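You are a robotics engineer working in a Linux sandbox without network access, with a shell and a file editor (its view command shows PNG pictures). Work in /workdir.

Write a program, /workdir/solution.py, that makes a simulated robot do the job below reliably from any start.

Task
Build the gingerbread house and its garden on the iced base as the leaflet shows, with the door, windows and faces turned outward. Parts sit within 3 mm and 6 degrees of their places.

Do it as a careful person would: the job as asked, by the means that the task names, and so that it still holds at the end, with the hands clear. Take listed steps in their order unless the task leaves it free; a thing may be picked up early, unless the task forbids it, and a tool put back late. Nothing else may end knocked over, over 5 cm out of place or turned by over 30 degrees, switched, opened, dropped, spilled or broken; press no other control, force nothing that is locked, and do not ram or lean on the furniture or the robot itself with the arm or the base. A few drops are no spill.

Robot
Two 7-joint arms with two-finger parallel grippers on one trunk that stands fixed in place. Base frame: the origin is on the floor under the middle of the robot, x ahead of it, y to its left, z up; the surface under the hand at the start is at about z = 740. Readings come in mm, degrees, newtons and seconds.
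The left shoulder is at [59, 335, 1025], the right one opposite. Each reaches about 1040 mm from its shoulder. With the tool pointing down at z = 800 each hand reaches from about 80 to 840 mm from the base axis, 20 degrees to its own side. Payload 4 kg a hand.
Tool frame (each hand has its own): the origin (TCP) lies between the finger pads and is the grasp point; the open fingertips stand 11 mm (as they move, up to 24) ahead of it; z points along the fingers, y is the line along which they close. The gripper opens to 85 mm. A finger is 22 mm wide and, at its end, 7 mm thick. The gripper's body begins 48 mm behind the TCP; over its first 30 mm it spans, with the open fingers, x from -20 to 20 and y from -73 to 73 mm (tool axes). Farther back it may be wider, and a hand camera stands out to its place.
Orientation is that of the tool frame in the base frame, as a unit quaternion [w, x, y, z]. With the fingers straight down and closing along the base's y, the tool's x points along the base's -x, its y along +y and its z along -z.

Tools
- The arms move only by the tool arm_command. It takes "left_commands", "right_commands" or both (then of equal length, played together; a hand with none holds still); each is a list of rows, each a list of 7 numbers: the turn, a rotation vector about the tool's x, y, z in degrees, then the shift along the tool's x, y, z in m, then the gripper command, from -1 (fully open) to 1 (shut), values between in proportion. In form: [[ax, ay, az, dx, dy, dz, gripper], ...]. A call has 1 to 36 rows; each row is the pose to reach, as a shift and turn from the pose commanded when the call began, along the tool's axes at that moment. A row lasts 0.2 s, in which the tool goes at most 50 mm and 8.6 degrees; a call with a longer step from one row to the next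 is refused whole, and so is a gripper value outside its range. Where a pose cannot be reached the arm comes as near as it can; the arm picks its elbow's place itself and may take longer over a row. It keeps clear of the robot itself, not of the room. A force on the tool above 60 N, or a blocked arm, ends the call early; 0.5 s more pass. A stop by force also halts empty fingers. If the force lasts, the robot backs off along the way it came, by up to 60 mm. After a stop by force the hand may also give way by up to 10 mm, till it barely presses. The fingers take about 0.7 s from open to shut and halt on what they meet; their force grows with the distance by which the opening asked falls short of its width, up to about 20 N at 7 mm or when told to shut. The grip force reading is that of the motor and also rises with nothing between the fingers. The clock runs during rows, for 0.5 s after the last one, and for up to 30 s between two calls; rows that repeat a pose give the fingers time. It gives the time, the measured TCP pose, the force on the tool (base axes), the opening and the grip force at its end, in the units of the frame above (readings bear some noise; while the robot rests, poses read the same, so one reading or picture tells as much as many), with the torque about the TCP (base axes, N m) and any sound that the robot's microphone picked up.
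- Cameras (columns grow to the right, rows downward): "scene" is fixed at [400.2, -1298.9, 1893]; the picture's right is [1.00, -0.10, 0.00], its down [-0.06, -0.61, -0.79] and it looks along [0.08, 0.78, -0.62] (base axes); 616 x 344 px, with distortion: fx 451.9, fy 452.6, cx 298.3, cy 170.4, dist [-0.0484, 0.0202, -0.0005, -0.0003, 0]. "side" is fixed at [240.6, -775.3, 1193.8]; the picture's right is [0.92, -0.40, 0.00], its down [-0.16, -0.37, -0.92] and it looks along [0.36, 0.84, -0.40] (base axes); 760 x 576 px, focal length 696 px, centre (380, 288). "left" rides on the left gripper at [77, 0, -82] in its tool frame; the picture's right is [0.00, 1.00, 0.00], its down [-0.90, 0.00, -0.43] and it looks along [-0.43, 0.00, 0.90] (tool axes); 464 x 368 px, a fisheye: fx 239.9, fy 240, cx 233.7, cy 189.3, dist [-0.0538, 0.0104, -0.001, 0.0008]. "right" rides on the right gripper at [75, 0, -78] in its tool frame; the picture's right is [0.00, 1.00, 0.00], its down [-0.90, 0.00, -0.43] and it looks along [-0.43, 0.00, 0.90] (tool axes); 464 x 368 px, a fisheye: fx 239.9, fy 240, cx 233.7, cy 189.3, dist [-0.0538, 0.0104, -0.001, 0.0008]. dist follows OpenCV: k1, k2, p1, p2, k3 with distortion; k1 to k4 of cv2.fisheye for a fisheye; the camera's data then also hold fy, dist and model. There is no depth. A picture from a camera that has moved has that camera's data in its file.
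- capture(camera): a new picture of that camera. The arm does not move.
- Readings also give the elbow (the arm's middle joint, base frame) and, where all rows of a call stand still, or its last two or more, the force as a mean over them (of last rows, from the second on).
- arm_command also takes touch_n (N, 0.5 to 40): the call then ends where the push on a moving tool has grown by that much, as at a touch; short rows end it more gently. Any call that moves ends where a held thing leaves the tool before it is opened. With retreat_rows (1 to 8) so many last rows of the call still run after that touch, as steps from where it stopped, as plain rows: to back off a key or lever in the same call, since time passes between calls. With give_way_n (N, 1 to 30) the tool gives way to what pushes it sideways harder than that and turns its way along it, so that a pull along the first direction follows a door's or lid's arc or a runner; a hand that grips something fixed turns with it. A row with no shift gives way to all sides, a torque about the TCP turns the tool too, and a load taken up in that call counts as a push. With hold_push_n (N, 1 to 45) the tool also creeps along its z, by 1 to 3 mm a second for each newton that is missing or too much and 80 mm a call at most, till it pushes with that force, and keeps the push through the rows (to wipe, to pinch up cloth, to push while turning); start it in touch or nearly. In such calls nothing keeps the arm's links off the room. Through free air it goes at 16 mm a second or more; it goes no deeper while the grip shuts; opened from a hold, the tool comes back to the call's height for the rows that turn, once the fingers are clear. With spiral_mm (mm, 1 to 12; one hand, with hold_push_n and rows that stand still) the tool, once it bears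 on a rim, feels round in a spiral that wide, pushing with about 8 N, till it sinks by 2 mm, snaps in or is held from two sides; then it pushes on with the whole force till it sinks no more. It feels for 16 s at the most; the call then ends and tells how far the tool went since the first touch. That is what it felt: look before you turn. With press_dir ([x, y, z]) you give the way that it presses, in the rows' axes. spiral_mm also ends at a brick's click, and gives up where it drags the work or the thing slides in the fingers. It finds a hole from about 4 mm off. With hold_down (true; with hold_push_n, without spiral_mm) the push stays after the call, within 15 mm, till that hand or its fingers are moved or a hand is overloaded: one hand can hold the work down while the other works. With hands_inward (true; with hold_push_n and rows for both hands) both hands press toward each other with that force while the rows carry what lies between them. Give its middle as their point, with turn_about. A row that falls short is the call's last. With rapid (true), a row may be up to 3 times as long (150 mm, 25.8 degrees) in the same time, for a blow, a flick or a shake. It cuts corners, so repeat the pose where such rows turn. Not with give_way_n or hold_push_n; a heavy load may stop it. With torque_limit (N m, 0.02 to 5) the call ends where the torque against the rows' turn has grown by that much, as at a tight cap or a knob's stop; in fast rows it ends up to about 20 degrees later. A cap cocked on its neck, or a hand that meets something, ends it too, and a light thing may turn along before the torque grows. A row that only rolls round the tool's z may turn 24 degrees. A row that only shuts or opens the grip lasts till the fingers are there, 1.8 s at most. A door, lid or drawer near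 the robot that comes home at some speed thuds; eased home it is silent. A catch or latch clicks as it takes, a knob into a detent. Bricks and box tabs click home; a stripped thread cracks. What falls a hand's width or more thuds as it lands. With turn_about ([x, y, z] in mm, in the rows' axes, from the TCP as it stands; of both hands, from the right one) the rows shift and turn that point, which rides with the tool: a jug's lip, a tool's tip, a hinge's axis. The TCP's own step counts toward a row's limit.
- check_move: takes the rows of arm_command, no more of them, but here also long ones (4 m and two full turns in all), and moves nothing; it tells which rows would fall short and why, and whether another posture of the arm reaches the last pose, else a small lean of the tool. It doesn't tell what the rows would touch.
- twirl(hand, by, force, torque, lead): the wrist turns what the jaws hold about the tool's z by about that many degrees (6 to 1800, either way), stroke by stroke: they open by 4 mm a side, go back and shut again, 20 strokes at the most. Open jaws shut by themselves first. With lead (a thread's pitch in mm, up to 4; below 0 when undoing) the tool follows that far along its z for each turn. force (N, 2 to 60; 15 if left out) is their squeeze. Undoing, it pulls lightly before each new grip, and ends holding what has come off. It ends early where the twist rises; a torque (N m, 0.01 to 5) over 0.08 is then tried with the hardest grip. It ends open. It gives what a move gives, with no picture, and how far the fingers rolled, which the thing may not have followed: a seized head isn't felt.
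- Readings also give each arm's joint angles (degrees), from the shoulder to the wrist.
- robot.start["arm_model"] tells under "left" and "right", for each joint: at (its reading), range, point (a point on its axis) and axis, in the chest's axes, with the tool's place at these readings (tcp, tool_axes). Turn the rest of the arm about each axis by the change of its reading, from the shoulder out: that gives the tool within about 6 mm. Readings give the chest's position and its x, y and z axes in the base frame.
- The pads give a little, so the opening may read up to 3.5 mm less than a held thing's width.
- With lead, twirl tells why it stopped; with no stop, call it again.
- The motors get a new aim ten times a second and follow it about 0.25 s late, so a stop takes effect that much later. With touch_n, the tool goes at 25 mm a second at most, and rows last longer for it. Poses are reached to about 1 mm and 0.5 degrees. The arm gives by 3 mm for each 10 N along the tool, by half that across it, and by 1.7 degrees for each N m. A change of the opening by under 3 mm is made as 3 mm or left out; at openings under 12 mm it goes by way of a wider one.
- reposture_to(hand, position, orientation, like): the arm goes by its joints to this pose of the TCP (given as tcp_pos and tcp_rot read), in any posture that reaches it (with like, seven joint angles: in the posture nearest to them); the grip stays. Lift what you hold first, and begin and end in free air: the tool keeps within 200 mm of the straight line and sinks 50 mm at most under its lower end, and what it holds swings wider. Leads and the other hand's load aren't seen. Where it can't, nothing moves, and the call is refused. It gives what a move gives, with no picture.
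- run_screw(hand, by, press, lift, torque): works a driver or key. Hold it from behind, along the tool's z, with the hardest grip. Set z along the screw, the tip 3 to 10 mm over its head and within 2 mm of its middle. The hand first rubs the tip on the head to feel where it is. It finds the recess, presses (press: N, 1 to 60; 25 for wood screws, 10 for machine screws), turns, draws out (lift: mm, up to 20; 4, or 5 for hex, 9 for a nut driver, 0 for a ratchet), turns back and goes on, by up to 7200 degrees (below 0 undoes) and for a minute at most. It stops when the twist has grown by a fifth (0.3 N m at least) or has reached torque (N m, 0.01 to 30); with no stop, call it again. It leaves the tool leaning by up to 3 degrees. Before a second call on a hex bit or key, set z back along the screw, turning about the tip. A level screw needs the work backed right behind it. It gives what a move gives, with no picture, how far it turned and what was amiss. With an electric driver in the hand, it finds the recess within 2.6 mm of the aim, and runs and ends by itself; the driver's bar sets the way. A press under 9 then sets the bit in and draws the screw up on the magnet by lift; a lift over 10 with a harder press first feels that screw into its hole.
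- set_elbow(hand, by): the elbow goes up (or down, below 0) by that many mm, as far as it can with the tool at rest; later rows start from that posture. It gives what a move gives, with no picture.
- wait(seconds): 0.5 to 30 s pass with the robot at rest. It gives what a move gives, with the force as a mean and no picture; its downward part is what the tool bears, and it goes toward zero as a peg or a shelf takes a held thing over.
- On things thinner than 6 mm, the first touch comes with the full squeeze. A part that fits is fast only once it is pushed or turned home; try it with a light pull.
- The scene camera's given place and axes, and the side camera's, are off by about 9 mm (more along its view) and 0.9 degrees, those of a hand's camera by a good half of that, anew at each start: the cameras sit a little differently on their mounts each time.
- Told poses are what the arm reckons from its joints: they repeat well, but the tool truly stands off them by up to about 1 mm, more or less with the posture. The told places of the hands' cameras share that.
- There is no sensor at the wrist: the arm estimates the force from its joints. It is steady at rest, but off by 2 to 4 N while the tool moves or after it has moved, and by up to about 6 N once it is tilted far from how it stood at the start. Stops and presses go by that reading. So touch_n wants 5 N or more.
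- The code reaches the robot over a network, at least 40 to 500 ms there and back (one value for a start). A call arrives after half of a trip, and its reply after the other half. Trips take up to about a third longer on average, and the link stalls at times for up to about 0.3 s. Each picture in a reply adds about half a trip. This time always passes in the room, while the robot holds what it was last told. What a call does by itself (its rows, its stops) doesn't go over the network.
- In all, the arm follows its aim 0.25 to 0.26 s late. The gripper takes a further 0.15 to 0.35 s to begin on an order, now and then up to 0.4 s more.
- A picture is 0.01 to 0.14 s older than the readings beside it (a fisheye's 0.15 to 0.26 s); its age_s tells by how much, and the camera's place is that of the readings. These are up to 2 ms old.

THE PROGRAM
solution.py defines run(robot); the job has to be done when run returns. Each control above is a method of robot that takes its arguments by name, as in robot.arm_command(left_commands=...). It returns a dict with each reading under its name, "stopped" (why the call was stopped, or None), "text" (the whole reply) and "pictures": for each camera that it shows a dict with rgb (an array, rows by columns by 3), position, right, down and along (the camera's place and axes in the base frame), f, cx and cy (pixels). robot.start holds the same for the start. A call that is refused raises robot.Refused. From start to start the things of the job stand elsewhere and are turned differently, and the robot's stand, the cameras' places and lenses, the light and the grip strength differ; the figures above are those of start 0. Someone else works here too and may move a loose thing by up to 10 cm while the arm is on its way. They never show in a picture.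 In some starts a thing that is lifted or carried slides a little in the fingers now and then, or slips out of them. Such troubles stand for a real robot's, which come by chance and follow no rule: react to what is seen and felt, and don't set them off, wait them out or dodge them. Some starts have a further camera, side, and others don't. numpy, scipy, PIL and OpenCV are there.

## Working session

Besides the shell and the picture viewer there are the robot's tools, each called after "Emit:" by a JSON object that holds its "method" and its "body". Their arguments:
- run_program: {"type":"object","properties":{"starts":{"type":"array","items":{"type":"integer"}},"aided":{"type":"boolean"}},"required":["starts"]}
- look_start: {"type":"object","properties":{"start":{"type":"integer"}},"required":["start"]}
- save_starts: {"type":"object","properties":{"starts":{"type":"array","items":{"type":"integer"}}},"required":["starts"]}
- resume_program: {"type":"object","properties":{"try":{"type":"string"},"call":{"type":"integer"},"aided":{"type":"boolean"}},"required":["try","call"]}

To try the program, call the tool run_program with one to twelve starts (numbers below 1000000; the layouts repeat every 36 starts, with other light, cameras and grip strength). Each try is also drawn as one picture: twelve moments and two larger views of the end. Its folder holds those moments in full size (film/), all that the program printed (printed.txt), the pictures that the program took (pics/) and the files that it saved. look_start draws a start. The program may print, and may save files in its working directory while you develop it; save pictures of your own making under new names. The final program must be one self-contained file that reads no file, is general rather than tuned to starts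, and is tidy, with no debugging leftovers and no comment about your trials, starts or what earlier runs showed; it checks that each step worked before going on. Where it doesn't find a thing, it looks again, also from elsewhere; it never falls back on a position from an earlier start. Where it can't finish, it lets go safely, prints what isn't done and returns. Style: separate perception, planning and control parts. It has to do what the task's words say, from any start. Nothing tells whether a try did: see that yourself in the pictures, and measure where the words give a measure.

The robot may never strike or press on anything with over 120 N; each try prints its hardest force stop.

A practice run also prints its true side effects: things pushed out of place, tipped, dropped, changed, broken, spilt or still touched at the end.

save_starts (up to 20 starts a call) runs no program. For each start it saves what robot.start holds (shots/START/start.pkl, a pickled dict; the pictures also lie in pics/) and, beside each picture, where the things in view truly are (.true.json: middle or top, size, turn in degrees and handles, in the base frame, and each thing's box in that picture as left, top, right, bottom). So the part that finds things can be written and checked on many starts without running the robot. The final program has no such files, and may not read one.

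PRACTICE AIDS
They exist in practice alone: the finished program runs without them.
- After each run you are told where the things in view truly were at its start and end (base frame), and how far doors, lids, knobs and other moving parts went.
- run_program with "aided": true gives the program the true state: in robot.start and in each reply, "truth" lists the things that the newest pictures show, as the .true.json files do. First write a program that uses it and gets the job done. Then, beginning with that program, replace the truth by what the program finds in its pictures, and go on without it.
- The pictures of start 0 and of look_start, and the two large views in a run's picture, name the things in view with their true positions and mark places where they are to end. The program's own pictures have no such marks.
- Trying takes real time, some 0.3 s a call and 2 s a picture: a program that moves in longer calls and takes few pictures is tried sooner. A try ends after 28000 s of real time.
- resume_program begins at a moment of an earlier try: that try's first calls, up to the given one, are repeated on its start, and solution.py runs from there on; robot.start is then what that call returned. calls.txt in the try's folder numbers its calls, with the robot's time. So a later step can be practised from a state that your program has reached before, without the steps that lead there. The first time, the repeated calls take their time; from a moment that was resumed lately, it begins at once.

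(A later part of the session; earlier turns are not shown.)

```bash
cd /workdir && cat src/4_planning.py
```

```text
# =====================================================================================
# Planning
# =====================================================================================

SHOULDERS = {"left": np.array([59.0, 335.0, 1025.0]), "right": np.array([59.0, -335.0, 1025.0])}
UPPER_ARM, FOREARM, WRIST = 421.0, 314.5, 309.5
MAX_REACH, MAX_TWIST = 726.0, 162.0
FINGERS_DOWN = frame(ry=180)
NEAR_EDGE = 275.0       # nothing is moved nearer to the robot than this, lest it leave the table
STICK_ROOM = 85.0       # the stick can be picked up beside the house from this distance to the base
HOVER = 10.0            # how far a held part stays from everything while it is lined up


class Trouble(Exception):
    """A step did not work or cannot be done."""


def nearer_side(point):
    return "left" if point[1] > 0 else "right"


def forearm(side, point, axis):
    """The forearm's direction and the wrist's distance from the shoulder, for a TCP and a tool axis."""
    reach = point - WRIST * axis - SHOULDERS[side]
    line, distance = unit(reach), np.clip(norm(reach, axis=-1, keepdims=True), 200.0, 733.0)
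    along = (UPPER_ARM ** 2 - FOREARM ** 2 + distance ** 2) / (2 * distance)
    across = unit(np.cross(UP, line))
    elbow = unit(np.cross(line, across) + across * (0.3 if side == "left" else -0.3))
    return unit(line * (distance - along) - elbow * np.sqrt(UPPER_ARM ** 2 - along ** 2)), norm(reach, axis=-1)


def tool_pose(side, point, axis, twist_angle):
    """The pose with this TCP and tool axis in which the last joint stands at about this angle."""
    y = unit(np.cross(axis, forearm(side, point, axis)[0]))
    return make_pose(np.c_[np.cross(y, axis), y, axis], point) @ frame(rz=twist_angle)


def posture(side, poses):
    """For tool poses: the wrist's distance from the shoulder, its bend and its twist."""
    x, y, axis, point = np.moveaxis(poses[..., :3, :], -1, 0)
    arm, distance = forearm(side, point, axis)
    bend = np.arccos(np.clip(dot(arm, axis), -1, 1))
    return distance, np.degrees(bend), np.degrees(np.arctan2(-dot(arm, y), dot(arm, x)))


def twist(side, poses):
    return posture(side, poses)[2]


def strain(side, poses):
    """How near the arm is to its limits in tool poses; over 1 is out of reach."""
    distance, bend, turn = posture(side, poses)
    near_trunk = np.maximum(420 - poses[..., 0, 3] + WRIST * poses[..., 0, 2], 0) / 220
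    return np.max(np.abs([(distance - 540) / (MAX_REACH - 540), (bend - 62) / 50, turn / MAX_TWIST, near_trunk]), axis=0)


def within_reach(side, pose, pivot, limit=MAX_REACH):
    """The pose, leaned about a point toward the shoulder as far as the arm's length needs."""
    for _ in range(8):
        wrist = pose[:3, 3] - WRIST * pose[:3, 2]
        excess = norm(wrist - SHOULDERS[side]) - limit
        if excess < 0.1:
            break
        axis = np.cross(unit(wrist - SHOULDERS[side]), wrist - pivot)
        pose = turned(pose, unit(axis) * min(math.degrees(excess / norm(axis)), 10.0), pivot)
    return pose


def gaze(side, target, distance, twist_angle, tilt=(0.0, 0.0, 0.0)):
    """A tool pose that points down at a target from a distance, so that its camera has it in clear view."""
    axis = unit(0.15 * unit(target - SHOULDERS[side]) - UP + tilt)
    leaned = within_reach(side, tool_pose(side, target - axis * distance, axis, 0.0), target, 700.0)
    return tool_pose(side, leaned[:3, 3], leaned[:3, 2], twist_angle)


def clearance(boxes, pose, cloud):
    """The distance of boxes, given in the frame of a pose, from the table and from a cloud of points."""
    free = (np.minimum(boxes[:, 0] * pose[2, :3], boxes[:, 1] * pose[2, :3]).sum(1) + pose[2, 3]).min() - TABLE_Z
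    free, points = min(free, 20.0), pose[:3, :3].T @ (cloud - pose[:3, 3]).T
    points = points[:, ((points > boxes.min((0, 1))[:, None] - 20) & (points < boxes.max((0, 1))[:, None] + 20)).all(0)]
    beyond = np.maximum(np.maximum(boxes[:, 0, :, None] - points, points - boxes[:, 1, :, None]), 0)
    return min(free, math.sqrt((beyond ** 2).sum(1).min(initial=np.inf)))


def raised(side, course, length, start, end, openings, load, cloud, low=False):
    """Poses along a course (the pose at a share of the way and a height), raised until the hand and its load are clear."""
    boxes = np.r_[finger_boxes(min(openings)), hand_boxes(max(openings))]
    pivot = UP * fingertip(min(openings)) if load is None else load.local[:3, 3]

    def room(pose):
        free = clearance(boxes, pose, cloud)
        return free if load is None else min(free, clearance(load.model.bounds[None], pose @ load.local, cloud) + 6 * low)

    ends = [(pose[:3, 3], room(pose)) for pose in (start, end)]

    @functools.cache
    def station(share, z):
        """The pose there, and whether it is too near to something."""
        pose = course(share, z)
        pose = within_reach(side, pose, apply(pose, pivot), MAX_REACH + 3)
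        return pose, room(pose) < min([18.0] + [0.7 * free - 0.5 + 0.2 * norm(pose[:3, 3] - at) for at, free in ends])

    shares = np.linspace(0, 1, 2 + int(length / 12))
    heights = np.interp(shares, (0, 1), (start[2, 3], end[2, 3]))
    if load:
        heights[1:-1] = heights.min() + (0 if low else 20)
    for _ in range(45):
        heights = np.max(heights - length * np.abs(shares - shares[:, None]) * (2 if low else 1), axis=1)
        poses, tight = zip(*map(station, shares, heights))
        if not any(tight):
            return [*poses, end]
        heights += 8 * np.array(tight)
    raise Trouble("no clear way for the %s hand" % side)


def route(side, start, start_twist, end, openings, load, cloud):
    """The straight way from start to end, over what stands between them."""
    turn = twist(side, end) - start_twist

    def course(share, z):
        axis, point = (start + (end - start) * share)[:3, 2:].T
        return tool_pose(side, np.r_[point[:2], z], unit(axis), start_twist + turn * share)

    length = norm((end - start)[:2, 3]) + 1.5 * abs(turn) + 100 * norm((end - start)[:3, 2])
    return raised(side, course, length, start, end, openings, load, cloud)


def low_route(side, start, start_twist, end, openings, load, cloud):
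    """The way that holds a load high, where a fall would break it, for the shortest time.

    The load stays level and is turned on its way to a point beside its goal. It is tilted at the last.
    """
    first, last = start @ load.local, end @ load.local
    turn = start_twist - twist(side, end)
    turn += (heading(last) - heading(first) - turn + 180) % 360 - 180
    tilts = [to_step(inverse(level(pose)) @ pose) for pose in (first, last)]
    across = unit(np.cross(UP, (last - first)[:3, 3]))

    def by_way_of(aside, bulge):
        corner = norm((shifted(last, aside) - first)[:2, 3]) + abs(turn) + abs(bulge) + 1
        length = corner + norm(aside)

        def course(share, z):
            early, late = min(share * length / corner, 1.0), smooth(1 - (1 - share) * length / max(norm(aside), 110))
            point = (first[:3, 3] + (last - first)[:3, 3] * early + across * bulge * math.sin(math.pi * early)
                     + aside * np.interp(share * length, (0, corner, length), (0, 1, 0)))
            pose = frame(*point, rz=heading(first) + turn * early) @ from_step(tilts[0] * (1 - early) + tilts[1] * late)
            pose = pose @ inverse(load.local)
            return shifted(pose, UP * (z - pose[2, 3]))

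        return raised(side, course, length, start, end, openings, load, cloud, True)

    def risk(way):
        tools = np.array(even_steps(way, 10.0, 2.8))
        loads = (tools @ load.local)[:, :3, 3]
        if strain(side, tools).max() > 1.04 or loads[:, 0].min() < min(loads[0, 0] - 1, NEAR_EDGE + 20):
            return np.inf
        return sum(0.05 + smooth((z - TABLE_Z - 25) / 80) for z in loads[:, 2])

    def ranked(asides, bulges):
        found = []
        for aside, bulge in itertools.product(asides, bulges):
            with contextlib.suppress(Trouble):
                found.append((risk(way := by_way_of(aside, bulge)), way, aside))
        return sorted(found, key=lambda entry: entry[0])

    def has_room(aside):
        waiting = frame(*(last[:3, 3] + aside)[:2], TABLE_Z + 35, rz=heading(last))
        return unit(aside) @ unit((last - first)[:3, 3]) < 0.8 and clearance(load.model.bounds[None], waiting, cloud) > 5

    plain = ranked(filter(has_room, (direction(angle) * size for angle in range(0, 360, 30) for size in (60, 105, 150, 195))), [0])
    bent = ranked([aside for _, _, aside in plain[:4]], (-100, -50, 50, 100))
    return min([route(side, start, start_twist, end, openings, load, cloud)] + [way for _, way, _ in plain[:1] + bent[:1]], key=risk)


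def viewpoints(scene, side, twist_now, part):
    """Poses from which a hand's camera sees a cookie face on or a rod from above, the best first and each from another side."""
    target = apply(part.pose, part.model.middle)
    normal = part.pose[:3, 2] if part.model in (ROOF, STICK, CANE) else part.pose[:3, 1]
    cloud, others = scene.cloud(), solids_of([thing for thing in scene if thing is not part])
    axes = [-direction(turn) * direction(tilt)[1] - UP * direction(tilt)[0] for turn in range(0, 360, 30) for tilt in (10, 28)]
    poses = np.array([tool_pose(side, target - axis * distance, axis, angle)
                      for axis in axes for distance in (110, 150) for angle in range(-135, 136, 45)])
    poses = poses[strain(side, poses) < 0.95]
    eyes, points = poses[:, :3, :3] @ CAMERA + poses[:, :3, 3], apply(part.pose, part.model.cloud[::5])
    seen = (first_hits(others, eye, points - eye)[0] > 0.99 for eye in eyes)
    worth = (np.abs(unit(eyes - target) @ normal) * [share.mean() for share in seen]
             - norm(eyes - target, axis=1) / 1000 - np.abs(twist(side, poses) - twist_now) / 1500)
    taken = []
    for k in np.argsort(-worth):
        if all(norm(eyes[k] - eye) > 110 for eye in taken) and clearance(hand_boxes(85), poses[k], cloud) >= 20:
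            taken.append(eyes[k])
            yield poses[k]


class Hold:
    """A way to hold a thing: the tool's pose in the thing's frame and the openings that go with it.

    The open hand comes and goes along the thing's z, or along its own axis if 'axial'. Where the grip is
    less than 'firm' (N), the fingers close again and farther by 'more' (mm).
    """

    def __init__(self, anchor, depth, width, squeezed, play, cost, leans=(0,), axial=False, firm=1.7, more=0.08):
        self.tool = anchor @ FINGERS_DOWN @ frame(z=depth - fingertip(width))
        self.way_out = anchor[:3, 2] if axial else UP
        self.width, self.squeezed, self.firm, self.more = width, squeezed, firm, more
        self.cost, self.leans = cost, np.array(leans)
        self.wide, self.loose, self.by_faces = width + 2 * play, width + play, width == 7


def face_hold(anchor, cost):
    """A cookie by its faces. It breaks in a harder grip, and it may be leaned in its slot for reach."""
    return Hold(anchor, 12, 7, 6.8, 8, cost, (0, -3, 3, -6, 6))


def cookie_holds(*anchors):
    """With the hand tilted in the cookie's plane."""
    return [face_hold(frame(x, 0, z, ry=tilt) @ frame(rz=flip), abs(tilt) / 35 + abs(x) / 12)
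            for x, z in anchors for tilt in (0, -12, 12, -24, 24, -35, 35) for flip in (0, 180)]


def peg_holds():
    """A gable by one of its pegs, which lets the hand lean far out of its plane."""
    x, z = on_slope(31, 2)
    return [Hold(frame(rz=turn) @ frame(x, 0, z, ry=PITCH) @ frame(rx=tilt, z=abs(tilt) / 16) @ frame(rz=flip),
                 0, 18, 17.0, 6, 12, axial=True, firm=3.0, more=0.25)
            for turn in (0, 180) for tilt in (-24, -14, 14, 24) for flip in (-90, 90)]


def branch_holds():
    """By the branches on one side, which leaves room for the forked tree."""
    return [face_hold(frame(rz=turn) @ frame(7 + direction(tilt) @ (11, 12, 0), 0, 60 - tilt / 4, ry=tilt) @ frame(rz=flip), tilt / 35)
            for turn in (0, 180) for tilt in (0, 12, 24, 35) for flip in (0, 180)]


def tip_holds():
    """A tree by the tips of its top branches, which lets the hand lean far out of its plane."""
    return [Hold(frame(z=57, rx=tilt) @ frame(rz=turn), 10, 41, 39.6, 6, 4 + abs(tilt) / 35)
            for tilt in (-15, 15, -25, 25, -35, 35) for turn in (-90, 90)]


def knob_holds(tilts, axial=False):
    """By the knob, with the lowest corner of the fingers just clear of the roof."""
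    return [Hold(frame(z=8 + np.abs(direction(tilt)) @ (12, 11, 0), ry=tilt, rz=turn), 12, 19.2, 17.8, 8, abs(tilt) / 40,
                 axial=axial, firm=3.5, more=0.15)
            for turn in range(0, 360, 30) for tilt in tilts]


def cane_holds():
    """Across the hook, which keeps the hand slim toward the house."""
    return [Hold(frame(10.2, shift, 57 - abs(tilt) / 9, rx=tilt) @ frame(rz=turn), 12, 29, 24.5, 6,
                 abs(tilt) / 35 + abs(shift) / 12)
            for shift in (0, -6, 6) for tilt in (0, -12, 12, -24, 24, -35, 35) for turn in (-90, 90)]


def stick_holds():
    """From above, with the lowest corner of the fingers just under the stick's axis. Best with an end under the camera."""
    holds = [Hold(frame(x + 7 * np.sign(tilt), 0, 11 * abs(direction(tilt)[1]) - 3.4, ry=tilt) @ frame(rz=flip),
                  0, 10, 7.2, 7, abs(tilt) / 4 + abs(x) / 20)
             for x in (0, -25, 25, -50, 50) for tilt in (0, -12, 12, -24, 24) for flip in (0, 180)]
    for hold in holds:
        hold.cost += 0 if 42 < abs(apply(hold.tool, CAMERA)[0]) < 130 else 3
    return holds


HOLDS = {DOOR_GABLE: cookie_holds((0, 103)) + peg_holds(), WINDOW_GABLE: cookie_holds((0, 103)) + peg_holds(),
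         WALL: cookie_holds((0, 62)), FENCE: cookie_holds((0, 24), (-12, 24), (12, 24), (-24, 24), (24, 24)),
         MAN: cookie_holds((0, 57)), SNOWMAN: cookie_holds((0, 47)), FORKED_TREE: cookie_holds((0, 58)) + tip_holds(),
         POINTED_TREE: branch_holds() + tip_holds(), CANE: cane_holds(), STICK: stick_holds(),
         ROOF: knob_holds((0, -14, 14, -27, 27, -40, 40))}
LEANING_ROOF_HOLDS = knob_holds((-27, 27, -40, 40, -53, 53), True)


class Place:
    """Where a part belongs: its equally good poses, and its way there along its own z.

    The part is clear of all at 'depth' above its seat, meets what guides it at 'entry', and is let
    go at 'drop' above its seat. It may be seen off by 'slack' (mm sideways, degrees of tilt and of turn).
    It is lined up 'aside' along its y, where it shows against the icing rather than against its slot.
    """

    def __init__(self, name, model, poses, depth=TAB_DEPTH, entry=TAB_DEPTH, drop=0.0, slack=(4, 6, 6), aside=0.0):
        self.name, self.model, self.poses, self.release = name, model, poses, frame(z=drop)
        self.depth, self.entry, self.slack, self.aside = depth, entry, slack, aside

    def accepts(self, goal, pose):
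        middle = frame(*self.model.middle)
        error = to_step(inverse(goal @ middle) @ pose @ middle)
        return bool(np.less((norm(error[:2]), norm(error[3:5]), abs(error[5])), self.slack).all() and -4 < error[2] < 2.5)
< truncated lines 290-337 >
...part.pose[:3, [3, 0]].T) if len(self.hold.leans) > 1 else spun(self.part.pose, self.spin)
        return start @ frame(rx=lean) @ frame(*self.hold.way_out * rise) @ self.hold.tool

    def opening(self, lean):
        """Wide enough to pass the top of a part that does not yet lean as the hand does."""
        if len(self.hold.leans) == 1:
            return self.hold.wide
        top = apply(inverse(self.tool(lean)) @ self.part.pose, (0, 0, self.part.model.bounds[1, 2]))
        return self.hold.wide + 2 * abs(top[1])


class Plan:
    """A pick, and the pose of a place to which it brings the part.

    A cane's tip is steered along the camera's line of sight, so that it does not matter how far
    off the tip is. The roof must not stand in that line.
    """

    def __init__(self, pick, place, goal):
        self.pick, self.place, self.goal, self.cost = pick, place, goal, pick.cost
        eye = apply(pick.hold.tool, CAMERA)
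        self.slope = eye * (1, 1, 0) / (eye[2] + TAB_DEPTH) * (place.model is CANE)
        self.hover = shifted(self.over(place.depth + HOVER), (0, place.aside, 0) - 4 * unit(self.slope))
        self.tools = np.array([goal @ place.release @ pose @ pick.hold.tool for pose in (np.eye(4), self.hover)])
        toward_house = goal[1, :3] @ self.slope
        self.cost += np.inf if toward_house > 0.22 else 2.0 * (toward_house > -0.2 and place.model is CANE)

    def over(self, rise):
        """The part's pose on its way down, relative to where it is let go."""
        return frame(*(UP * rise + self.slope * max(rise - self.place.entry - 1, 0)))


def picks_for(scene, part):
    """The ways to take a part that touch nothing else."""
    cloud = scene.cloud(without=[part])
    cloud = cloud[norm(cloud - part.pose[:3, 3], axis=1) < 300]
    spins = (0, -90, 90) if part.model is CANE and part.parent.model is RACK else (0,)
    holds = HOLDS[part.model] + LEANING_ROOF_HOLDS * (part.model is ROOF and slant(part.pose) > 45)
    picks = (Pick(side, part, hold, cloud, spin) for side in SHOULDERS for hold in holds for spin in spins)
    return [pick for pick in picks if pick.cost < np.inf]


def spinning_pick(scene, cane, angle):
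    """The best way to hold a cane for a spin in its hole, or None."""
    cloud = scene.cloud(without=[cane])

    def cost(pick):
        way = np.array([turned(pick.tool(0), UP * angle * share, cane.pose[:3, 3]) for share in (0.25, 0.5, 0.75, 1.0)])
        return pick.cost + strain_cost(pick.side, way) + crowding_cost(way, pick.hold.loose, cloud) + 99 * (abs(pick.twist - angle) > 170)

    return min((pick for pick in picks_for(scene, cane) if not pick.spin and cost(pick) < np.inf), key=cost, default=None)


def crossing_cost(scene, roof, goal):
    """The cost of the tall things, other than the house, between a roof and the front of its eave."""
    cloud = scene.cloud(without=scene.family(scene["base"]) + [roof])
    way = np.linspace(roof.pose[:3, 3], goal[:3, 3] + direction(heading(goal)) * 130, 12)
    return np.mean([(cloud[norm((cloud - point)[:, :2], axis=1) < 100, 2] - TABLE_Z - 20).max(initial=0) for point in way]) / 6


def step_plans(scene, parts, places, origin):
    """The plans for each pair of a part and a place, whose poses are given in the frame 'origin'."""
    plans = {}
    for part in parts:
        cloud, picks = scene.cloud(without=[part]), picks_for(scene, part)
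        for place in places:
            near = cloud[norm(cloud - (origin @ place.poses[0])[:3, 3], axis=1) < 300]
            plans[part, place] = [Plan(pick, place, goal) for pick in picks for goal in place.poses]
            crossing = crossing_cost(scene, part, origin @ place.poses[0]) if part.model is ROOF else 0.0
            for plan in (plan for plan in plans[part, place] if plan.cost < np.inf):
                plan.cost += crowding_cost(origin @ plan.tools, plan.pick.hold.loose, near) + crossing
    return plans


def cheapest(plans, origin, limit):
    """The cost of the best of some plans, with the reach at the place, and that plan. 99 stands for none."""
    best = (99.0, None)
    for side in SHOULDERS:
        own = [plan for plan in plans if plan.pick.side == side and plan.cost < np.inf]
        if own:
            tools = origin @ np.array([plan.tools for plan in own])
            turning = np.abs(twist(side, tools[:, 0]) - [plan.pick.twist for plan in own]) / 400
            costs = strain_cost(side, tools, limit) + turning + [plan.cost for plan in own]
            best = min(best, (costs.min(), own[costs.argmin()]), key=lambda entry: entry[0])
    return best


def pair_up(plans, origin, limit=1.0):
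    """Pairs like parts with their places at the least cost. Gives the costs and plans, cheapest first."""
    parts, places = (list(dict.fromkeys(keys)) for keys in zip(*plans))
    best = {pair: cheapest(options, origin, limit) for pair, options in plans.items()}
    pairings = [[best[pair] for pair in zip(order, places)] for order in itertools.permutations(parts)]
    return sorted(min(pairings, key=lambda pairing: sum(cost for cost, _ in pairing)), key=lambda entry: entry[0])


def relay_plan(scene, part):
    """The plan that moves the rear gable up into the slot that the other has left, if it is too far off to be taken by its faces."""
    place = Place("nearer slot", WINDOW_GABLE, [RACK_CONTENTS["wall rack"][1][2]])
    if part.model is not WINDOW_GABLE or part.parent.model is not RACK or gap(part.local, place.poses[0])[0] < 20:
        return None
    plans = step_plans(scene, [part], [place], part.parent.pose)[part, place]
    return None if any(plan.pick.hold.by_faces for plan in plans) else cheapest(plans, part.parent.pose, 1.0)[1]


def forecast(scene, steps):
    """The plans of all steps, each made as if those before were done and the base stood free."""
    scene, result = scene.copy(), []
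    base = scene["base"]
    base.put(shifted(level(base.pose), (0, 3000, 0)), None)
    for places in steps:
        parts = [thing for thing in scene if thing.model is places[0].model and thing.parent is not base]
        if relay := relay_plan(scene, parts[0]):
            parts[0].local = relay.goal
        if places[0].model is not STICK:
            result.append(step_plans(scene, parts, places, base.pose))
        for part, place in zip(parts, places):
            part.put(base.pose @ place.poses[0], base)
    return result


class Move:
    """A shift of the base by open fingers behind its edges: one hand pushes it, two hands lift it between them."""

    GAP = 7.0

    def __init__(self, tools, shift):
        self.tools, self.shift = tools, shift


def edge_tools(base, turn, skew, tilts):
    """Tool poses behind the edge that faces away from a side of the base, for a push through its middle at a skew."""
    depth, width = BASE_SIZE[:2] if turn % 180 == 0 else BASE_SIZE[1::-1]
    along = np.clip(-depth / 2 * math.tan(math.radians(skew)), 56 - width / 2, width / 2 - 56)
    edge = base.pose @ frame(rz=turn) @ frame(-depth / 2, along)
    for deepest, tilt, flip in itertools.product((12.0, 7.5, 4.5), tilts, (0, 180)):
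        c, s = direction(tilt)[:2]
        drop = deepest - 11 * abs(s)
        foot = level(edge) @ frame(-Move.GAP - (11 + max(s, 0) * drop) / c, 0, -drop, ry=tilt)
        yield foot @ frame(rz=flip) @ FINGERS_DOWN @ frame(z=-fingertip(85))


class Leeway:
    """How far the base, and a hand at its edge, can be shifted without touching anything else."""

    def __init__(self, scene, ignored=()):
        self.base, self.everything = scene["base"], scene.cloud(without=ignored)
        self.cloud = scene.cloud(without=scene.family(self.base) + [scene["peppermint stick"]])
        around = [thing for thing in scene if thing.parent is None and thing.model not in (BASE, STICK)]
        self.feet = [apply(thing.pose, thing.model.cloud[thing.model.cloud[:, 2] < 30]) for thing in around]

    def of_base(self, line):
        """Ever longer shifts along a line."""
        needed = [min(margin(BASE, self.base.pose, foot) - 1, 15) for foot in self.feet]
        nearest = apply(self.base.pose, BASE.cloud)[:, 0].min()

        def free(shift):
            return (all(margin(BASE, shifted(self.base.pose, shift), foot) >= need for foot, need in zip(self.feet, needed))
                    and nearest + shift[0] >= min(nearest, NEAR_EDGE))

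        return list(itertools.takewhile(free, np.outer(np.arange(12, 200, 12), line)))

    def of_hand(self, sides, tools, shifts):
        """The hand and its pose that go along with the most of these shifts, and those shifts."""
        best = ((0, 0.0), None, None)
        for side, tool in itertools.product(sides, [tool for tool in tools if clearance(hand_boxes(85), tool, self.everything) > 1]):
            way = [tool] + [shifted(tool, shift + unit(shift) * Move.GAP) for shift in shifts]
            way = list(itertools.takewhile(lambda pose: strain(side, pose) < 1 and clearance(hand_boxes(85), pose, self.cloud) > 3, way))
            if way:
                cost = strain_cost(side, np.array(way)) + slant(tool @ FINGERS_DOWN) / 35 + tool[2, 3] / 4
                best = max(best, ((len(way) - 1, -cost), side, tool), key=lambda option: option[0])
        return {best[1]: best[2]}, shifts[:best[0][0]]


def pushes(scene, ignored=()):
    """The straight pushes of the base by one hand."""
    leeway, base = Leeway(scene, ignored), scene["base"]
    for turn, skew in itertools.product(range(0, 360, 90), range(-27, 28, 9)):
        tools, shifts = leeway.of_hand(SHOULDERS, edge_tools(base, turn, skew, (0, 12, -12, 24, -24, 35)),
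                                       leeway.of_base(direction(heading(base.pose) + turn + skew)))
        yield from (Move(tools, shift) for shift in shifts)


def lifts(scene):
    """The straight moves of the base between both hands."""
    leeway, base = Leeway(scene), scene["base"]
    to_the_right = max(range(0, 360, 90), key=lambda turn: -direction(heading(base.pose) + turn)[1])
    for line in map(direction, range(0, 360, 12)):
        tools, shifts = {}, leeway.of_base(line)
        for side, turn in zip(SHOULDERS, (to_the_right, to_the_right + 180)):
            tool, shifts = leeway.of_hand([side], edge_tools(base, turn, 0, (0, -12)), shifts)
            tools.update(tool)
        yield from (Move(tools, shift) for shift in shifts)


def reaching_push(scene, steps, ignored=()):
    """The push that best brings the places of some steps within reach; None if they are, or if none helps."""
    plans, origin = forecast(scene, steps), level(scene["base"].pose)

    def cost(shift):
        return sum(cost for step in plans for cost, _ in pair_up(step, shifted(origin, shift), 0.99)) + norm(shift) / 15

    if (now := cost(np.zeros(3))) < 99:
        return None
    push = min(pushes(scene, ignored), key=lambda push: cost(push.shift), default=None)
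    return push if push and cost(push.shift) < now - 50 else None


def stick_margins(scene, shift):
    """How far the stick is from the base at the start, the middle and the end of a shift."""
    stick = stick_axis(scene["peppermint stick"].pose)
    return [margin(BASE, shifted(scene["base"].pose, shift * share), stick) for share in (0, 0.5, 1)]


def freeing_push(scene):
    """A short push of the base away from the stick, or else one that shoves the stick a little, to make room for that."""
    options = [(stick_margins(scene, push.shift)[2], push) for push in pushes(scene)]
    wanted = 60 if any(free > 28 for free, _ in options) else -30
    return min(options, key=lambda option: abs(option[0] - wanted) + (norm(option[1].shift) + option[1].shift[0]) / 8,
               default=(0, None))[1]


def baring_move(scene, bases):
    """The move that is likeliest to get the base off the stick, given the poses that the base has had on it.

    The stick stays behind when the base is lifted. Where no lift is promising, the base is pushed
    uphill, which rolls the stick along for half of the way and so makes room for one.
    """
    seen = scene["peppermint stick"].pose
    sticks, weights = (stick_axis(seen)[None], np.ones(1)) if in_work_area(seen[:3, 3]) else hidden_sticks(bases)

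    def worth(shift):
        points = apply(inverse(shifted(level(bases[-1]), shift)), sticks)
        depths = (np.array(BASE_SIZE[:2]) / 2 - np.abs(points[..., :2])).min(2).max(1)
        return weights @ ((depths < -5) - np.maximum(depths, -30) / 150)

    lift = max(lifts(scene), key=lambda move: worth(move.shift), default=None)
    if lift and worth(lift.shift) > worth(np.zeros(3)) + 0.3:
        return lift
    return max(pushes(scene), key=lambda push: worth(-push.shift / 2) - norm(push.shift) / 1000, default=lift)


def end_push(stick, goal):
    """The hand, its first pose and the shift with which shut fingers push the stick along the ridge to its goal."""
    off = (inverse(goal) @ stick.pose)[0, 3]
    outward = goal[:3, 0] * np.sign(off)
    corner, shift = goal[:3, 3] + outward * STICK_LENGTH / 2 + UP * 3, -outward * (abs(off) + 6)
    upright = [frame(*corner + outward * 11, rz=heading(goal) + flip) @ FINGERS_DOWN @ frame(z=-fingertip(0)) for flip in (0, 180)]
    side, tool = min(((side, within_reach(side, tool, corner, MAX_REACH - 25)) for side in SHOULDERS for tool in upright),
                     key=lambda option: strain(*option) + slant(option[1] @ FINGERS_DOWN) / 20)
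    return side, shifted(tool, -shift), shift


def parking_places(scene, shift):
    """Free spots on the table for the stick, clear of the base's way, the best first."""
    base = scene["base"]
    cloud = np.vstack([scene.cloud(without=[scene["peppermint stick"]])[::2]]
                      + [apply(shifted(base.pose, shift * share), BASE.cloud[::3]) for share in (0.5, 1)])

    def worth(spot):
        from_base = min(margin(BASE, shifted(base.pose, step), stick_axis(spot)) for step in (0, shift))
        effort = min(strain(side, spot @ hold.tool) for side in SHOULDERS for hold in HOLDS[STICK][:2])
        return (min(margin(STICK, spot, cloud), 45) + min(from_base, STICK_ROOM + 10)
                - norm(spot[:2, 3] - (480, 0)) / 30 - 300 * max(effort - 0.9, 0))

    spots = [frame(x, y, TABLE_Z + STICK_RADIUS, rz=turn) for x in range(340, 741, 25) for y in range(-400, 401, 40)
             for turn in (0, 45, 90, 135)]
    spots = sorted((spot for spot in spots if stick_axis(spot)[:, 0].min() > NEAR_EDGE + 15), key=worth, reverse=True)
    return [Place("free spot", STICK, [spot, spot @ frame(rz=180)], 20, 3, 0.5) for spot in spots[:40]]


def parking_plan(scene, shift, picks):
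    """The plan that brings the stick to the best free spot with one of some picks, or None."""
    for place in parking_places(scene, shift):
        if plan := cheapest([Plan(pick, place, goal) for pick in picks for goal in place.poses], np.eye(4), 0.95)[1]:
            return plan
    return None
```

```bash
cd /workdir && sed -n 286,342p src/4_planning.py; cat dev/t100.py; cat dev/rv.py; cat dev/t110.py
```

```text
    def accepts(self, goal, pose):
        middle = frame(*self.model.middle)
        error = to_step(inverse(goal @ middle) @ pose @ middle)
        return bool(np.less((norm(error[:2]), norm(error[3:5]), abs(error[5])), self.slack).all() and -4 < error[2] < 2.5)


def leaflet_steps():
    """The places on the base in the order of the leaflet; those in one list take parts that are alike."""
    house = frame(HOUSE_X, np.mean(GABLE_Y))
    slot = {name: frame(*centre) for name, centre in GARDEN_SLOTS.items()}
    x, z = on_slope(ROOF_SIZE[0] / 2 + 0.5, 0)
    ridge = house @ frame(z=APEX + STICK_RADIUS + 0.2)
    sides = (("right", 0), ("left", 180))
    return [[Place("door gable", DOOR_GABLE, [frame(HOUSE_X, GABLE_Y[0])])],
            [Place("window gable", WINDOW_GABLE, [frame(HOUSE_X, GABLE_Y[1], rz=180)])],
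            [Place(name + " wall", WALL, [house @ frame(rz=turn) @ frame(50, rz=90)], 80, 40) for name, turn in sides],
            [Place(name + " roof", ROOF, [house @ frame(rz=turn) @ frame(x, 0, z, ry=PITCH)], 14, 12, 0.5) for name, turn in sides],
            *([Place(name, model, [slot[name]], aside=-10)]
              for name, model in (("gingerbread man", MAN), ("snowman", SNOWMAN), ("forked tree", FORKED_TREE))),
            [Place("peppermint stick", STICK, [ridge @ frame(rz=turn) for turn in (-90, 90)], 10, 3, 2.3, (2, 6, 6))],
            [Place(name + " fence", FENCE, [slot[name + " fence"]], aside=10) for name, _ in sides],
            [Place("pointed tree", POINTED_TREE, [slot["forked tree"] @ frame(rz=turn) for turn in (-90, 90)], 76, 40)],
            [Place(name + " cane", CANE, [frame(x, CANE_Y, rz=turn)], 9, 9, 1.0, (4, 9, 3.5))
             for (name, turn), x in zip(sides, CANE_X[::-1])]]


def strain_cost(side, tools, limit=1.0):
    """The cost of reaching each of some groups of tool poses; infinite beyond the limit."""
    worst = strain(side, tools).max(-1)
    return np.where(worst > limit, np.inf, 6 * np.maximum(worst - 0.6, 0) ** 2 + 100 * np.maximum(worst - 0.95, 0))


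def crowding_cost(tools, opening, cloud):
    free = min(clearance(hand_boxes(opening), tool, cloud) for tool in tools)
    return max(10 - free, 0) / 5 if free > 0.5 else np.inf


class Pick:
    """The cheapest way for one hand to take a part in one hold. A cane may first be given a spin in its hole."""

    def __init__(self, side, part, hold, cloud, spin=0):
        self.side, self.part, self.hold, self.spin, self.cost = side, part, hold, spin, np.inf
        tools = np.array([[self.tool(lean, rise) for rise in (0, TAB_DEPTH + 3)] for lean in hold.leans])
        costs = hold.cost + 0.25 * np.abs(hold.leans) + abs(spin) / 90 + strain_cost(side, tools)
        for k in np.argsort(costs):
            if costs[k] < self.cost:
                cost = costs[k] + crowding_cost(tools[k], self.opening(hold.leans[k]), cloud)
                if cost < self.cost:
                    self.cost, self.lean, self.twist = cost, hold.leans[k], twist(side, tools[k, 0])

    def tool(self, lean, rise=0.0):
        start = along_line(*self.part.pose[:3, [3, 0]].T) if len(self.hold.leans) > 1 else spun(self.part.pose, self.spin)
        return start @ frame(rx=lean) @ frame(*self.hold.way_out * rise) @ self.hold.tool

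    def opening(self, lean):
        """Wide enough to pass the top of a part that does not yet lean as the hand does."""
        if len(self.hold.leans) == 1:
from dev.rv import *
st=pickle.load(open('runs/077_start142/end.pkl','rb')); b=builder(st)
for t in b.scene:
    if t.model is ROOF: print(t.name,t.pose[:3,3],slant(t.pose),t.parent and t.parent.name, t.pose[:3,2])
roof=[t for t in b.scene if t.model is ROOF and t.parent is None][0]
print(b.base.pose[:3,3],heading(b.base.pose))
cloud=b.scene.cloud(without=[roof])
for side in SHOULDERS:
    for hold in HOLDS[ROOF]:
        tool=roof.pose@hold.tool
        s=strain(side,tool); c=clearance(hand_boxes(hold.wide),tool,cloud)
        if s<1.3: print(side,to_step(hold.tool@FINGERS_DOWN).round(),round(s,2),round(c,1),np.round(posture(side,tool)))
"""replay helpers: load views pickled by the hook"""
from dev.tp import *
import glob, os
class _R:
    def __init__(s,start): s.start=start
def builder(st):
    b=Builder(_R(st['readings']))
    for n,(l,p) in st['things'].items():
        if n in b.scene.things:
            b.scene[n].local=l; b.scene[n].parent=b.arms.get(p) or b.scene.things.get(p)
    for s,(v,c,aim,asked,load) in st['arms'].items():
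        a=b.arms[s]; a.calibration.values=v; a.calibration.table_colour=c; a.aim=aim; a.asked=asked; a.load=b.scene.things.get(load)
    b.filled=dict(st['filled'])
    return b
def load(path,state=None):
    pic,side,st,tr=pickle.load(open(path,'rb'))
    if state is not None:
        st=dict(st); 
        st['arms']={s:(state['arms'][s][0],state['arms'][s][1])+st['arms'][s][2:] for s in st['arms']}
    b=builder(st); a=b.arms[side]
    v=View(pic,a.calibration,a.read('joint angles'),solids_of([a.hand])[:9]+solids_of([a.other.hand])); v.tag=os.path.basename(path)[:4]; v.side=side
    return b,v,tr
def endviews(run):
    st=pickle.load(open(run+'/end.pkl','rb')); b=builder(st); vs=[]
    for p in sorted(glob.glob(run+'/v*.pkl')):
        pic,side,s,tr=pickle.load(open(p,'rb')); a=b.arms[side]; a.readings.update(s['readings'])
        v=View(pic,a.calibration,a.read('joint angles'),solids_of([a.hand])[:9]+solids_of([a.other.hand])); v.tag=os.path.basename(p)[:4]; v.side=side; vs.append(v)
    return b,vs
from dev.t109 import *
F=CANE.features
V=[('base',F,(0.5,2,1,0.01,0.01,10),(4,3,2,2)),
   ('edge',F[F.codes[:,0]==EDGE],(0.5,2,1,0.01,0.01,10),(4,3,2,2)),
   ('red',F[F.codes[:,1]==RED],(0.5,2,1,0.01,0.01,10),(4,3,2,2)),
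   ('outl',F[F.codes[:,0]==OUTLINE],(0.5,2,1,0.01,0.01,10),(4,3,2,2)),
   ('free',F,(1,3,2,2,0.01,10),(4,3,2,2)),
   ('free2',F,(1,3,2,2,1,10),(4,3,2,2)),
   ('wide',F,(0.5,2,1,0.01,0.01,10),(8,5,3,3))]
R=[]
for run,tags,name,which,y,ent in D[48+int(sys.argv[1])::2]:
    row=[]
    for _,f,sg,rad in V:
        v,tool,cane=setup(ent[1],name); CANE.features=f
        about=cane.pose@frame(*HOOK)
        ft=best_fit(b.scene.fit([v],cane,sg,rad,about,about@frame(rz=s)@inverse(about)) for s in (-8,0,8))
        goal=b.base.pose@[p for p in b.steps[-1] if p.name.startswith(which)][0].poses[0]
        row.append(to_step(inverse(goal)@ft.change@cane.pose)[5]-y)
    R.append([y,which=='left']+row)
np.save('/tmp/r%s.npy'%sys.argv[1],R)
```

```bash
cd /workdir && cat src/3_perception.py | sed -n 1,330p
```

```text
# =====================================================================================
# Perception
# =====================================================================================

WORK_AREA = ((200.0, 960.0), (-660.0, 660.0))

# How far a thing may be from where it is thought to be, along and about its axes
ANYHOW = (10, 10, 10, 8, 8, 8)
FLAT = (6, 6, 0.02, 0.01, 0.01, 1.5)
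STEADY = (0.9, 0.9, 0.01, 0.01, 0.01, 0.15)
IN_RACK = (0.2, 0.1, 0.1, 4, 0.1, 0.1)
IN_SLOT = (0.7, 0.7, 0.2, 4, 0.2, 0.6)
IN_HOLE = (0.5, 0.5, 0.2, 2.5, 2.5, 0.4)
IN_HAND = (4, 1.5, 4, 0.5, 4, 0.5)
SIDEWAYS = (0.01, 2, 0.01, 0.4, 0.01, 0.3)
UPWARD = (0.3, 0.3, 8, 0.1, 0.1, 0.1)
LET_GO = (2, 2, 2, 3, 2, 2)

# A picture tells little about how far off a round rod is
ROD_IN_HAND = {CANE: (4, 1, 0.3, 0.01, 0.01, 0.4), STICK: (0.01, 1, 0.3, 0.01, 1, 0.5)}
ROD_LET_GO = {CANE: (0.5, 0.5, 0.2, 2.5, 2.5, 6), STICK: (0.01, 2, 0.1, 0.01, 0.1, 2)}

# How a cookie may slide between the fingers: when it is carried, and when it misses its slot
SLIPS = list(itertools.product(np.arange(-8, 8.1, 0.5), [0], (-8, -4, 0, 2)))
RISES = [(0, 0, z) for z in range(13)]

# How things look from above: size, colours, colours beside them, headings to try, further turns that look alike
FOOTPRINTS = {BASE: (BASE_SIZE, WHITE, GREY | TAN, range(0, 180, 5), (0, 180)),
              RACK: (RACK_SIZE, TAN, PALE, range(0, 180, 5), (0, 90, 180, 270)),
              ROOF: (ROOF_SIZE, BROWN | RED, GREY, range(0, 180, 5), (0, 180)),
              LEAFLET: (LEAFLET_FOOT, WHITE, GREY, range(-120, -55, 5), (0,))}
BOARD_HEIGHTS = {BASE: BASE_SIZE[2], RACK: RACK_SIZE[2], ROOF: ROOF_SIZE[2]}


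def in_work_area(point):
    return all(low < value < high for value, (low, high) in zip(point, WORK_AREA))


def classify(rgb, table_colour):
    """The colour class of every pixel, judged against the colour of the table."""
    red, light, blue = np.moveaxis(np.log((rgb + 3) / (table_colour + 3)), -1, 0)
    warm, yellow = red - light, light - blue
    rules = [((warm < -0.18) & (yellow > 0.1), GREEN),
             ((warm > 0.13) & (yellow < 0.4 * warm) & (red > -1.0), RED),
             ((warm > 0.37) | ((warm > 0.27) & (light < -0.9)), BROWN),
             (light < -0.85, DARK),
             ((warm > 0.13) & (yellow > 0.2), TAN),
             (light > 0.22, WHITE)]
    return np.select(*zip(*rules), GREY).astype(np.uint8)


class Calibration:
    """How one arm's joints and its camera stand off from what the robot tells."""

    SIGMA = np.r_[5.0, 5.0, 9.0, [0.6] * 3, [0.1] * 7]

    def __init__(self, arm_model, chest):
        self.model, self.chest = arm_model, chest
        self.values = np.zeros(13)
        self.table_colour = None

    def joint_axes(self, angles):
        """A point on each joint's axis and its direction, in the base frame."""
        pose, points, axes = self.chest, [], []
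        for point, axis, at, angle in zip(self.model["point"], self.model["axis"], self.model["at"], angles):
            points.append(apply(pose, point))
            axes.append(pose[:3, :3] @ unit(axis))
            pose = turned(pose, axes[-1] * (angle - at), points[-1])
        return np.array(points), np.array(axes)

    def bend(self, joints):
        """The motion that takes a told pose of the hand to the true one."""
        points, axes = joints
        turns = self.values[6:, None] * axes
        return from_step(np.r_[np.cross(points, np.radians(turns)).sum(0), turns.sum(0)])


class View:
    """One picture of a hand's camera, with the solids of the hands that may stand in it."""

    def __init__(self, picture, calibration, angles, hands):
        self.calibration, self.joints = calibration, calibration.joint_axes(angles)
        axes = Rotation.from_matrix(np.array([picture[k] for k in ("right", "down", "along")]).T)
        self.told = make_pose(axes.as_matrix(), picture["position"])
        self.focal = np.array([picture["f"], picture.get("fy", picture["f"])])
        self.centre = np.array([picture["cx"], picture["cy"]])
        self.distortion = np.array(picture["dist"][:4], float)
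        self.rgb, self.hands = np.asarray(picture["rgb"], np.float32), hands
        self.update()
        if calibration.table_colour is None:
            calibration.table_colour = self.table_colour()
        self.labels = classify(cv2.GaussianBlur(self.rgb, (3, 3), 0.6), calibration.table_colour)

    def update(self):
        """Takes up the arm's newest calibration."""
        self.pose = self.calibration.bend(self.joints) @ self.told @ from_step(self.calibration.values[:6])
        self.eye = self.pose[:3, 3]

    def project(self, points):
        local = (points - self.eye) @ self.pose[:3, :3]
        radius = np.hypot(local[..., 0], local[..., 1]) + 1e-9
        angle = np.arctan2(radius, local[..., 2])
        bent = angle * np.polyval(np.r_[self.distortion[::-1], 1], angle ** 2)
        return local[..., :2] * (bent / radius)[..., None] * self.focal + self.centre

    def rays(self, pixels):
        flat = (pixels - self.centre) / self.focal
        bent = angle = norm(flat, axis=-1, keepdims=True) + 1e-9
        for _ in range(6):
            angle = bent / np.polyval(np.r_[self.distortion[::-1], 1], angle ** 2)
        return np.concatenate([flat / bent * np.sin(angle), np.cos(angle)], -1) @ self.pose[:3, :3].T

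    def at_height(self, pixels, z):
        rays = self.rays(pixels)
        return self.eye + rays * ((z - self.eye[2]) / rays[..., 2])[..., None]

    def shows(self, pixels, border=5):
        size = np.array(self.rgb.shape[1::-1])
        inside = (pixels > border).all(-1) & (pixels < size - 1 - border).all(-1)
        return inside & (norm(pixels - self.centre, axis=-1) < self.focal[0] * 0.98 - border)

    def sample(self, image, pixels, mode=cv2.INTER_NEAREST):
        pixels = np.clip(pixels, -1e3, 1e4).astype(np.float32)
        return cv2.remap(image, pixels[..., 0], pixels[..., 1], mode)

    def labels_at(self, points):
        """The colour class in which a grid of points appears; 0 outside the picture."""
        pixels = self.project(points)
        return self.sample(self.labels, pixels) * self.shows(pixels)

    def table_colour(self):
        """The usual colour of what has the commonest tint, without the dark fingers and the white icing."""
        pixels = self.project(plan_grid(((280, 700), (-450, 450)), 8, TABLE_Z))
        colours = self.sample(self.rgb, pixels)[self.shows(pixels)]
        colours = colours[colours[:, 1] > 0.55 * np.median(colours[:, 1])]
        tints = np.log((colours + 3) / (colours[:, 1:2] + 3))
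        colours = colours[norm(tints - np.median(tints, axis=0), axis=1) < 0.1]
        return np.median(colours[colours[:, 1] <= np.percentile(colours[:, 1], 70)], axis=0)

    def first_hits(self, things, rays):
        return first_hits(solids_of(things) + self.hands, self.eye, rays)

    def visible(self, features, things):
        """Those of the features that this picture should show clearly."""
        point, tangent, _, first, second = features.vectors.transpose(1, 0, 2)
        sight = unit(self.eye - point)
        facing = np.where(features.codes[:, 0] == OUTLINE, dot(first, sight) * dot(second, sight) < 0, dot(first, sight) > 0.3)
        keep = facing & (np.abs(dot(tangent, sight)) < 0.97) & self.shows(self.project(point))
        features, sight = features[keep], sight[keep]
        point, tangent, outward, first, _ = features.vectors.transpose(1, 0, 2)
        outline = features.codes[:, 0] == OUTLINE
        across = unit(np.cross(tangent, sight))
        across *= np.sign(dot(across, outward))[:, None]
        features.vectors[outline, 2] = across[outline]
        pixel_size = norm(self.eye - point, axis=1, keepdims=True) / self.focal[0]
        probes = point + np.where(outline[:, None], 2.5 * pixel_size * across, 0.5 * first)
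        entry, behind = self.first_hits(things, probes - self.eye)
        return features[(entry > 0.998) & ~(outline & (np.where(behind, behind, GREY) & ~features.codes[:, 2] > 0))]

    def match(self, features, radius):
        """Looks across each feature for its change of colour.

        Gives which were found, how many pixels off, and how that offset grows with a shift and a
        turn (about the origin of the base frame) of the feature.
        """
        point, tangent, outward = features.vectors.transpose(1, 0, 2)[:3]
        pixel = self.project(point)
        slopes = np.stack([self.project(point + 0.1 * axis) - pixel for axis in np.eye(3)], -1) / 0.1
        normal = unit(np.einsum("nij,nj->ni", slopes, tangent))[:, ::-1] * [1, -1]
        normal *= np.sign(dot(normal, np.einsum("nij,nj->ni", slopes, outward)))[:, None]
        gradient = np.einsum("ni,nij->nj", normal, slopes)
        offsets = np.arange(-radius - 5, radius + 5.1, 0.5)
        line = pixel[:, None] + normal[:, None] * offsets[:, None]
        colours, labels = self.sample(self.rgb, line, cv2.INTER_LINEAR), self.sample(self.labels, line)
        near = np.exp(-(offsets[10:-10] / radius) ** 2)
        found, offset = find_edges(colours, labels, features.codes, near)
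        lines = features.codes[:, 0] == LINE
        found[lines], offset[lines] = find_lines(colours[lines], labels[lines], features.codes[lines], near)
        return found, offset / 2 + offsets[0], np.c_[gradient, np.radians(np.cross(point, gradient))]


def window(profiles, shift):
    """The searched part of profiles that have ten spare samples at each end, moved by some samples."""
    return profiles[:, 10 + shift:profiles.shape[1] - 10 + shift]


def around(profiles, best, reach):
    return profiles[np.arange(len(best))[:, None], best[:, None] + np.arange(-reach, reach + 1)]


def find_edges(colours, labels, codes, weight):
    """In each profile, the step from the inside colours to the outside colours, to a fraction of a sample."""
    inside, outside = labels & codes[:, 1:2] > 0, labels & codes[:, 2:3] > 0
    fits = (sum(window(inside, -k) * 1 for k in range(2, 7)) >= 2) & (sum(window(outside, k) * 1 for k in range(2, 7)) >= 3)
    strength = fits * norm(window(colours, 2) - window(colours, -2), axis=2) * weight
    best = strength.argmax(1) + 10
    part = around(colours, best, 5)
    start, step = part[:, :2].mean(1), part[:, -2:].mean(1) - part[:, :2].mean(1)
    share = np.clip(dot(part - start[:, None], step[:, None]) / (dot(step, step)[:, None] + 1), 0, 1)
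    return (strength.max(1) > 4) & (norm(step, axis=1) > 15), best + 5.5 - share.sum(1)


def find_lines(colours, labels, codes, weight):
    """In each profile, the middle of a light line on the outside colours."""
    blue, outside = colours[..., 2], labels & codes[:, 2:3] > 0
    fits = np.all([sum(window(outside, s * k) * 1 for k in range(5, 11)) >= 2 for s in (-1, 1)], axis=0)
    strength = fits * (window(blue, 0) - np.maximum(window(blue, -8), window(blue, 8))) * weight
    best = strength.argmax(1) + 10
    part = around(blue, best, 8)
    part = np.maximum(part - (part.max(1) + part.min(1))[:, None] / 2, 0) + 1e-6
    return strength.max(1) > 10, best + part @ np.arange(-8, 9) / part.sum(1)


def plan_grid(area, spacing, z):
    x, y = np.meshgrid(*(np.arange(a, b, spacing) for a, b in area), indexing="ij")
    return np.stack([x, y, np.full(x.shape, z)], -1).astype(float)


def twist_map(pose):
    """Turns a step in the axes of a pose into a shift and a turn about the base frame's origin."""
    rotation, result = pose[:3, :3], np.zeros((6, 6))
    result[:3, :3] = result[3:, 3:] = rotation
    result[:3, 3:] = np.radians(np.cross(pose[:3, 3], rotation.T).T)
    return result


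def solve_robustly(rows, offsets, sigma, so_far, scale):
    """The step that best explains the offsets, outliers aside, for unknowns with a known spread."""
    rows, known = rows * sigma, so_far / np.maximum(sigma, 1e-9)
    step, weight = np.zeros(len(sigma)), np.ones(len(offsets))
    for width in (4 * scale, 2 * scale, scale, scale):
        weight = 1.5 / (1 + ((offsets - rows @ step) / width) ** 2)
        step = np.linalg.solve((rows.T * weight) @ rows + np.eye(len(sigma)), (rows.T * weight) @ offsets - known)
    return step * sigma


class Fit:
    """The motion that brings a model onto a picture, and the share of its features that then agree."""

    def __init__(self, change=np.eye(4), step=np.zeros(6), hits=0, count=0):
        self.change, self.step, self.hits, self.count = change, step, hits, count
        self.score = hits / max(count, 20)


class Scene:
    """What is known of the things on the table."""

    def __init__(self):
        self.things = {}

    def __getitem__(self, name):
        return self.things[name]

    def __iter__(self):
        return iter(self.things.values())

    def add(self, thing):
        self.things[thing.name] = thing
        return thing

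    def copy(self):
        scene = Scene()
        for thing in self:
            scene.add(Thing(thing.name, thing.model, thing.pose)).put(thing.pose, scene.things.get(getattr(thing.parent, "name", None)))
        return scene

    def family(self, thing):
        return [thing] + [other for other in self if other.parent is thing]

    def cloud(self, without=()):
        return np.vstack([np.zeros((0, 3))] + [apply(t.pose, t.model.cloud) for t in self if t not in without])

    def fit(self, views, thing, sigma, radii, about=None, start=np.eye(4), members=None):
        """Fits a thing with all that stands on it, without changing it.

        sigma is the expected error along and about the axes of the pose 'about'; radii are the
        search widths in pixels; start is a motion to try first.
        """
        local, sigma = thing.local, np.array(sigma, float)
        about = start @ (thing.pose if about is None else about)
        members = members or self.family(thing)
        things = list(dict.fromkeys(list(self) + members))
        total, change, seen = np.zeros(6), start, None
        for k, radius in enumerate(list(radii) + [2]):
            if seen is None or k == len(radii) - 1:
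                thing.correct(change)
                features = sum((t.model.features.moved(t.pose) for t in members), Features())
                seen = [(view, view.visible(features, things).moved(inverse(change))) for view in views]
                seen = [(view, chosen) for view, chosen in seen if len(chosen)]
                thing.local = local
                if not seen:
                    return Fit()
            found, offsets, rows = map(np.concatenate, zip(*(v.match(f.moved(change), radius) for v, f in seen)))
            if k == len(radii):
                return Fit(change, total, int((found & (np.abs(offsets) < 1.2)).sum()), len(found))
            total += solve_robustly(rows[found] @ twist_map(about), offsets[found], sigma, total, max(0.6, radius / 5))
            change = about @ from_step(total) @ inverse(about) @ start


def calibrate(views, scene, lies_flat):
    """Finds the errors of the arms and their cameras, and the base's pose, from pictures of its slots."""
    base = scene["base"]
    owners = list(dict.fromkeys(view.calibration for view in views))
    sigma = np.concatenate([[20.0, 20.0, 0.02, 0.01, 0.01, 5.0] if lies_flat else [20.0] * 3 + [5.0] * 3]
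                           + [Calibration.SIGMA] * len(owners))
    origin = frame(*base.pose[:2, 3], TABLE_Z + BASE_SIZE[2], rz=heading(base.pose)) if lies_flat else base.pose
    total = np.zeros(6)
    # Each picture is matched on its own first, so that large errors cannot mislead the common fit.
    guides = [scene.fit([view], base, (8, 8, 8, 1, 1, 2), (12, 6, 3)).change @ base.pose for view in views]
    for radius in (3, 3, 2, 2):
        base.put(origin @ from_step(total), None)
        all_rows, all_offsets, counts = [], [], []
        for view, guide in zip(views, guides or [base.pose] * len(views)):
            seen = view.visible(SLOTS.features.moved(guide), list(scene)[1:])
            found, offsets, rows = view.match(seen, radius) if len(seen) else (np.zeros(0, bool), np.zeros(0), np.zeros((0, 6)))
            rows, offsets = rows[found], offsets[found]
            offsets = offsets + rows @ to_step(guide @ inverse(base.pose))
            points, axes = view.joints
            column = 6 + 13 * owners.index(view.calibration)
            full = np.zeros((len(rows), len(sigma)))
            full[:, :6] = rows @ twist_map(origin)
            full[:, column:column + 6] = -rows @ twist_map(view.pose)
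            full[:, column + 6:column + 13] = -rows @ np.c_[np.radians(np.cross(points, axes)), axes].T
            all_rows.append(full)
            all_offsets.append(offsets)
            counts.append(len(seen))
        so_far = np.concatenate([total] + [owner.values for owner in owners])
        step = solve_robustly(np.vstack(all_rows), np.concatenate(all_offsets), sigma, so_far, 5.0 if guides else 0.6)
        total, guides = total + step[:6], None
        for k, owner in enumerate(owners):
```

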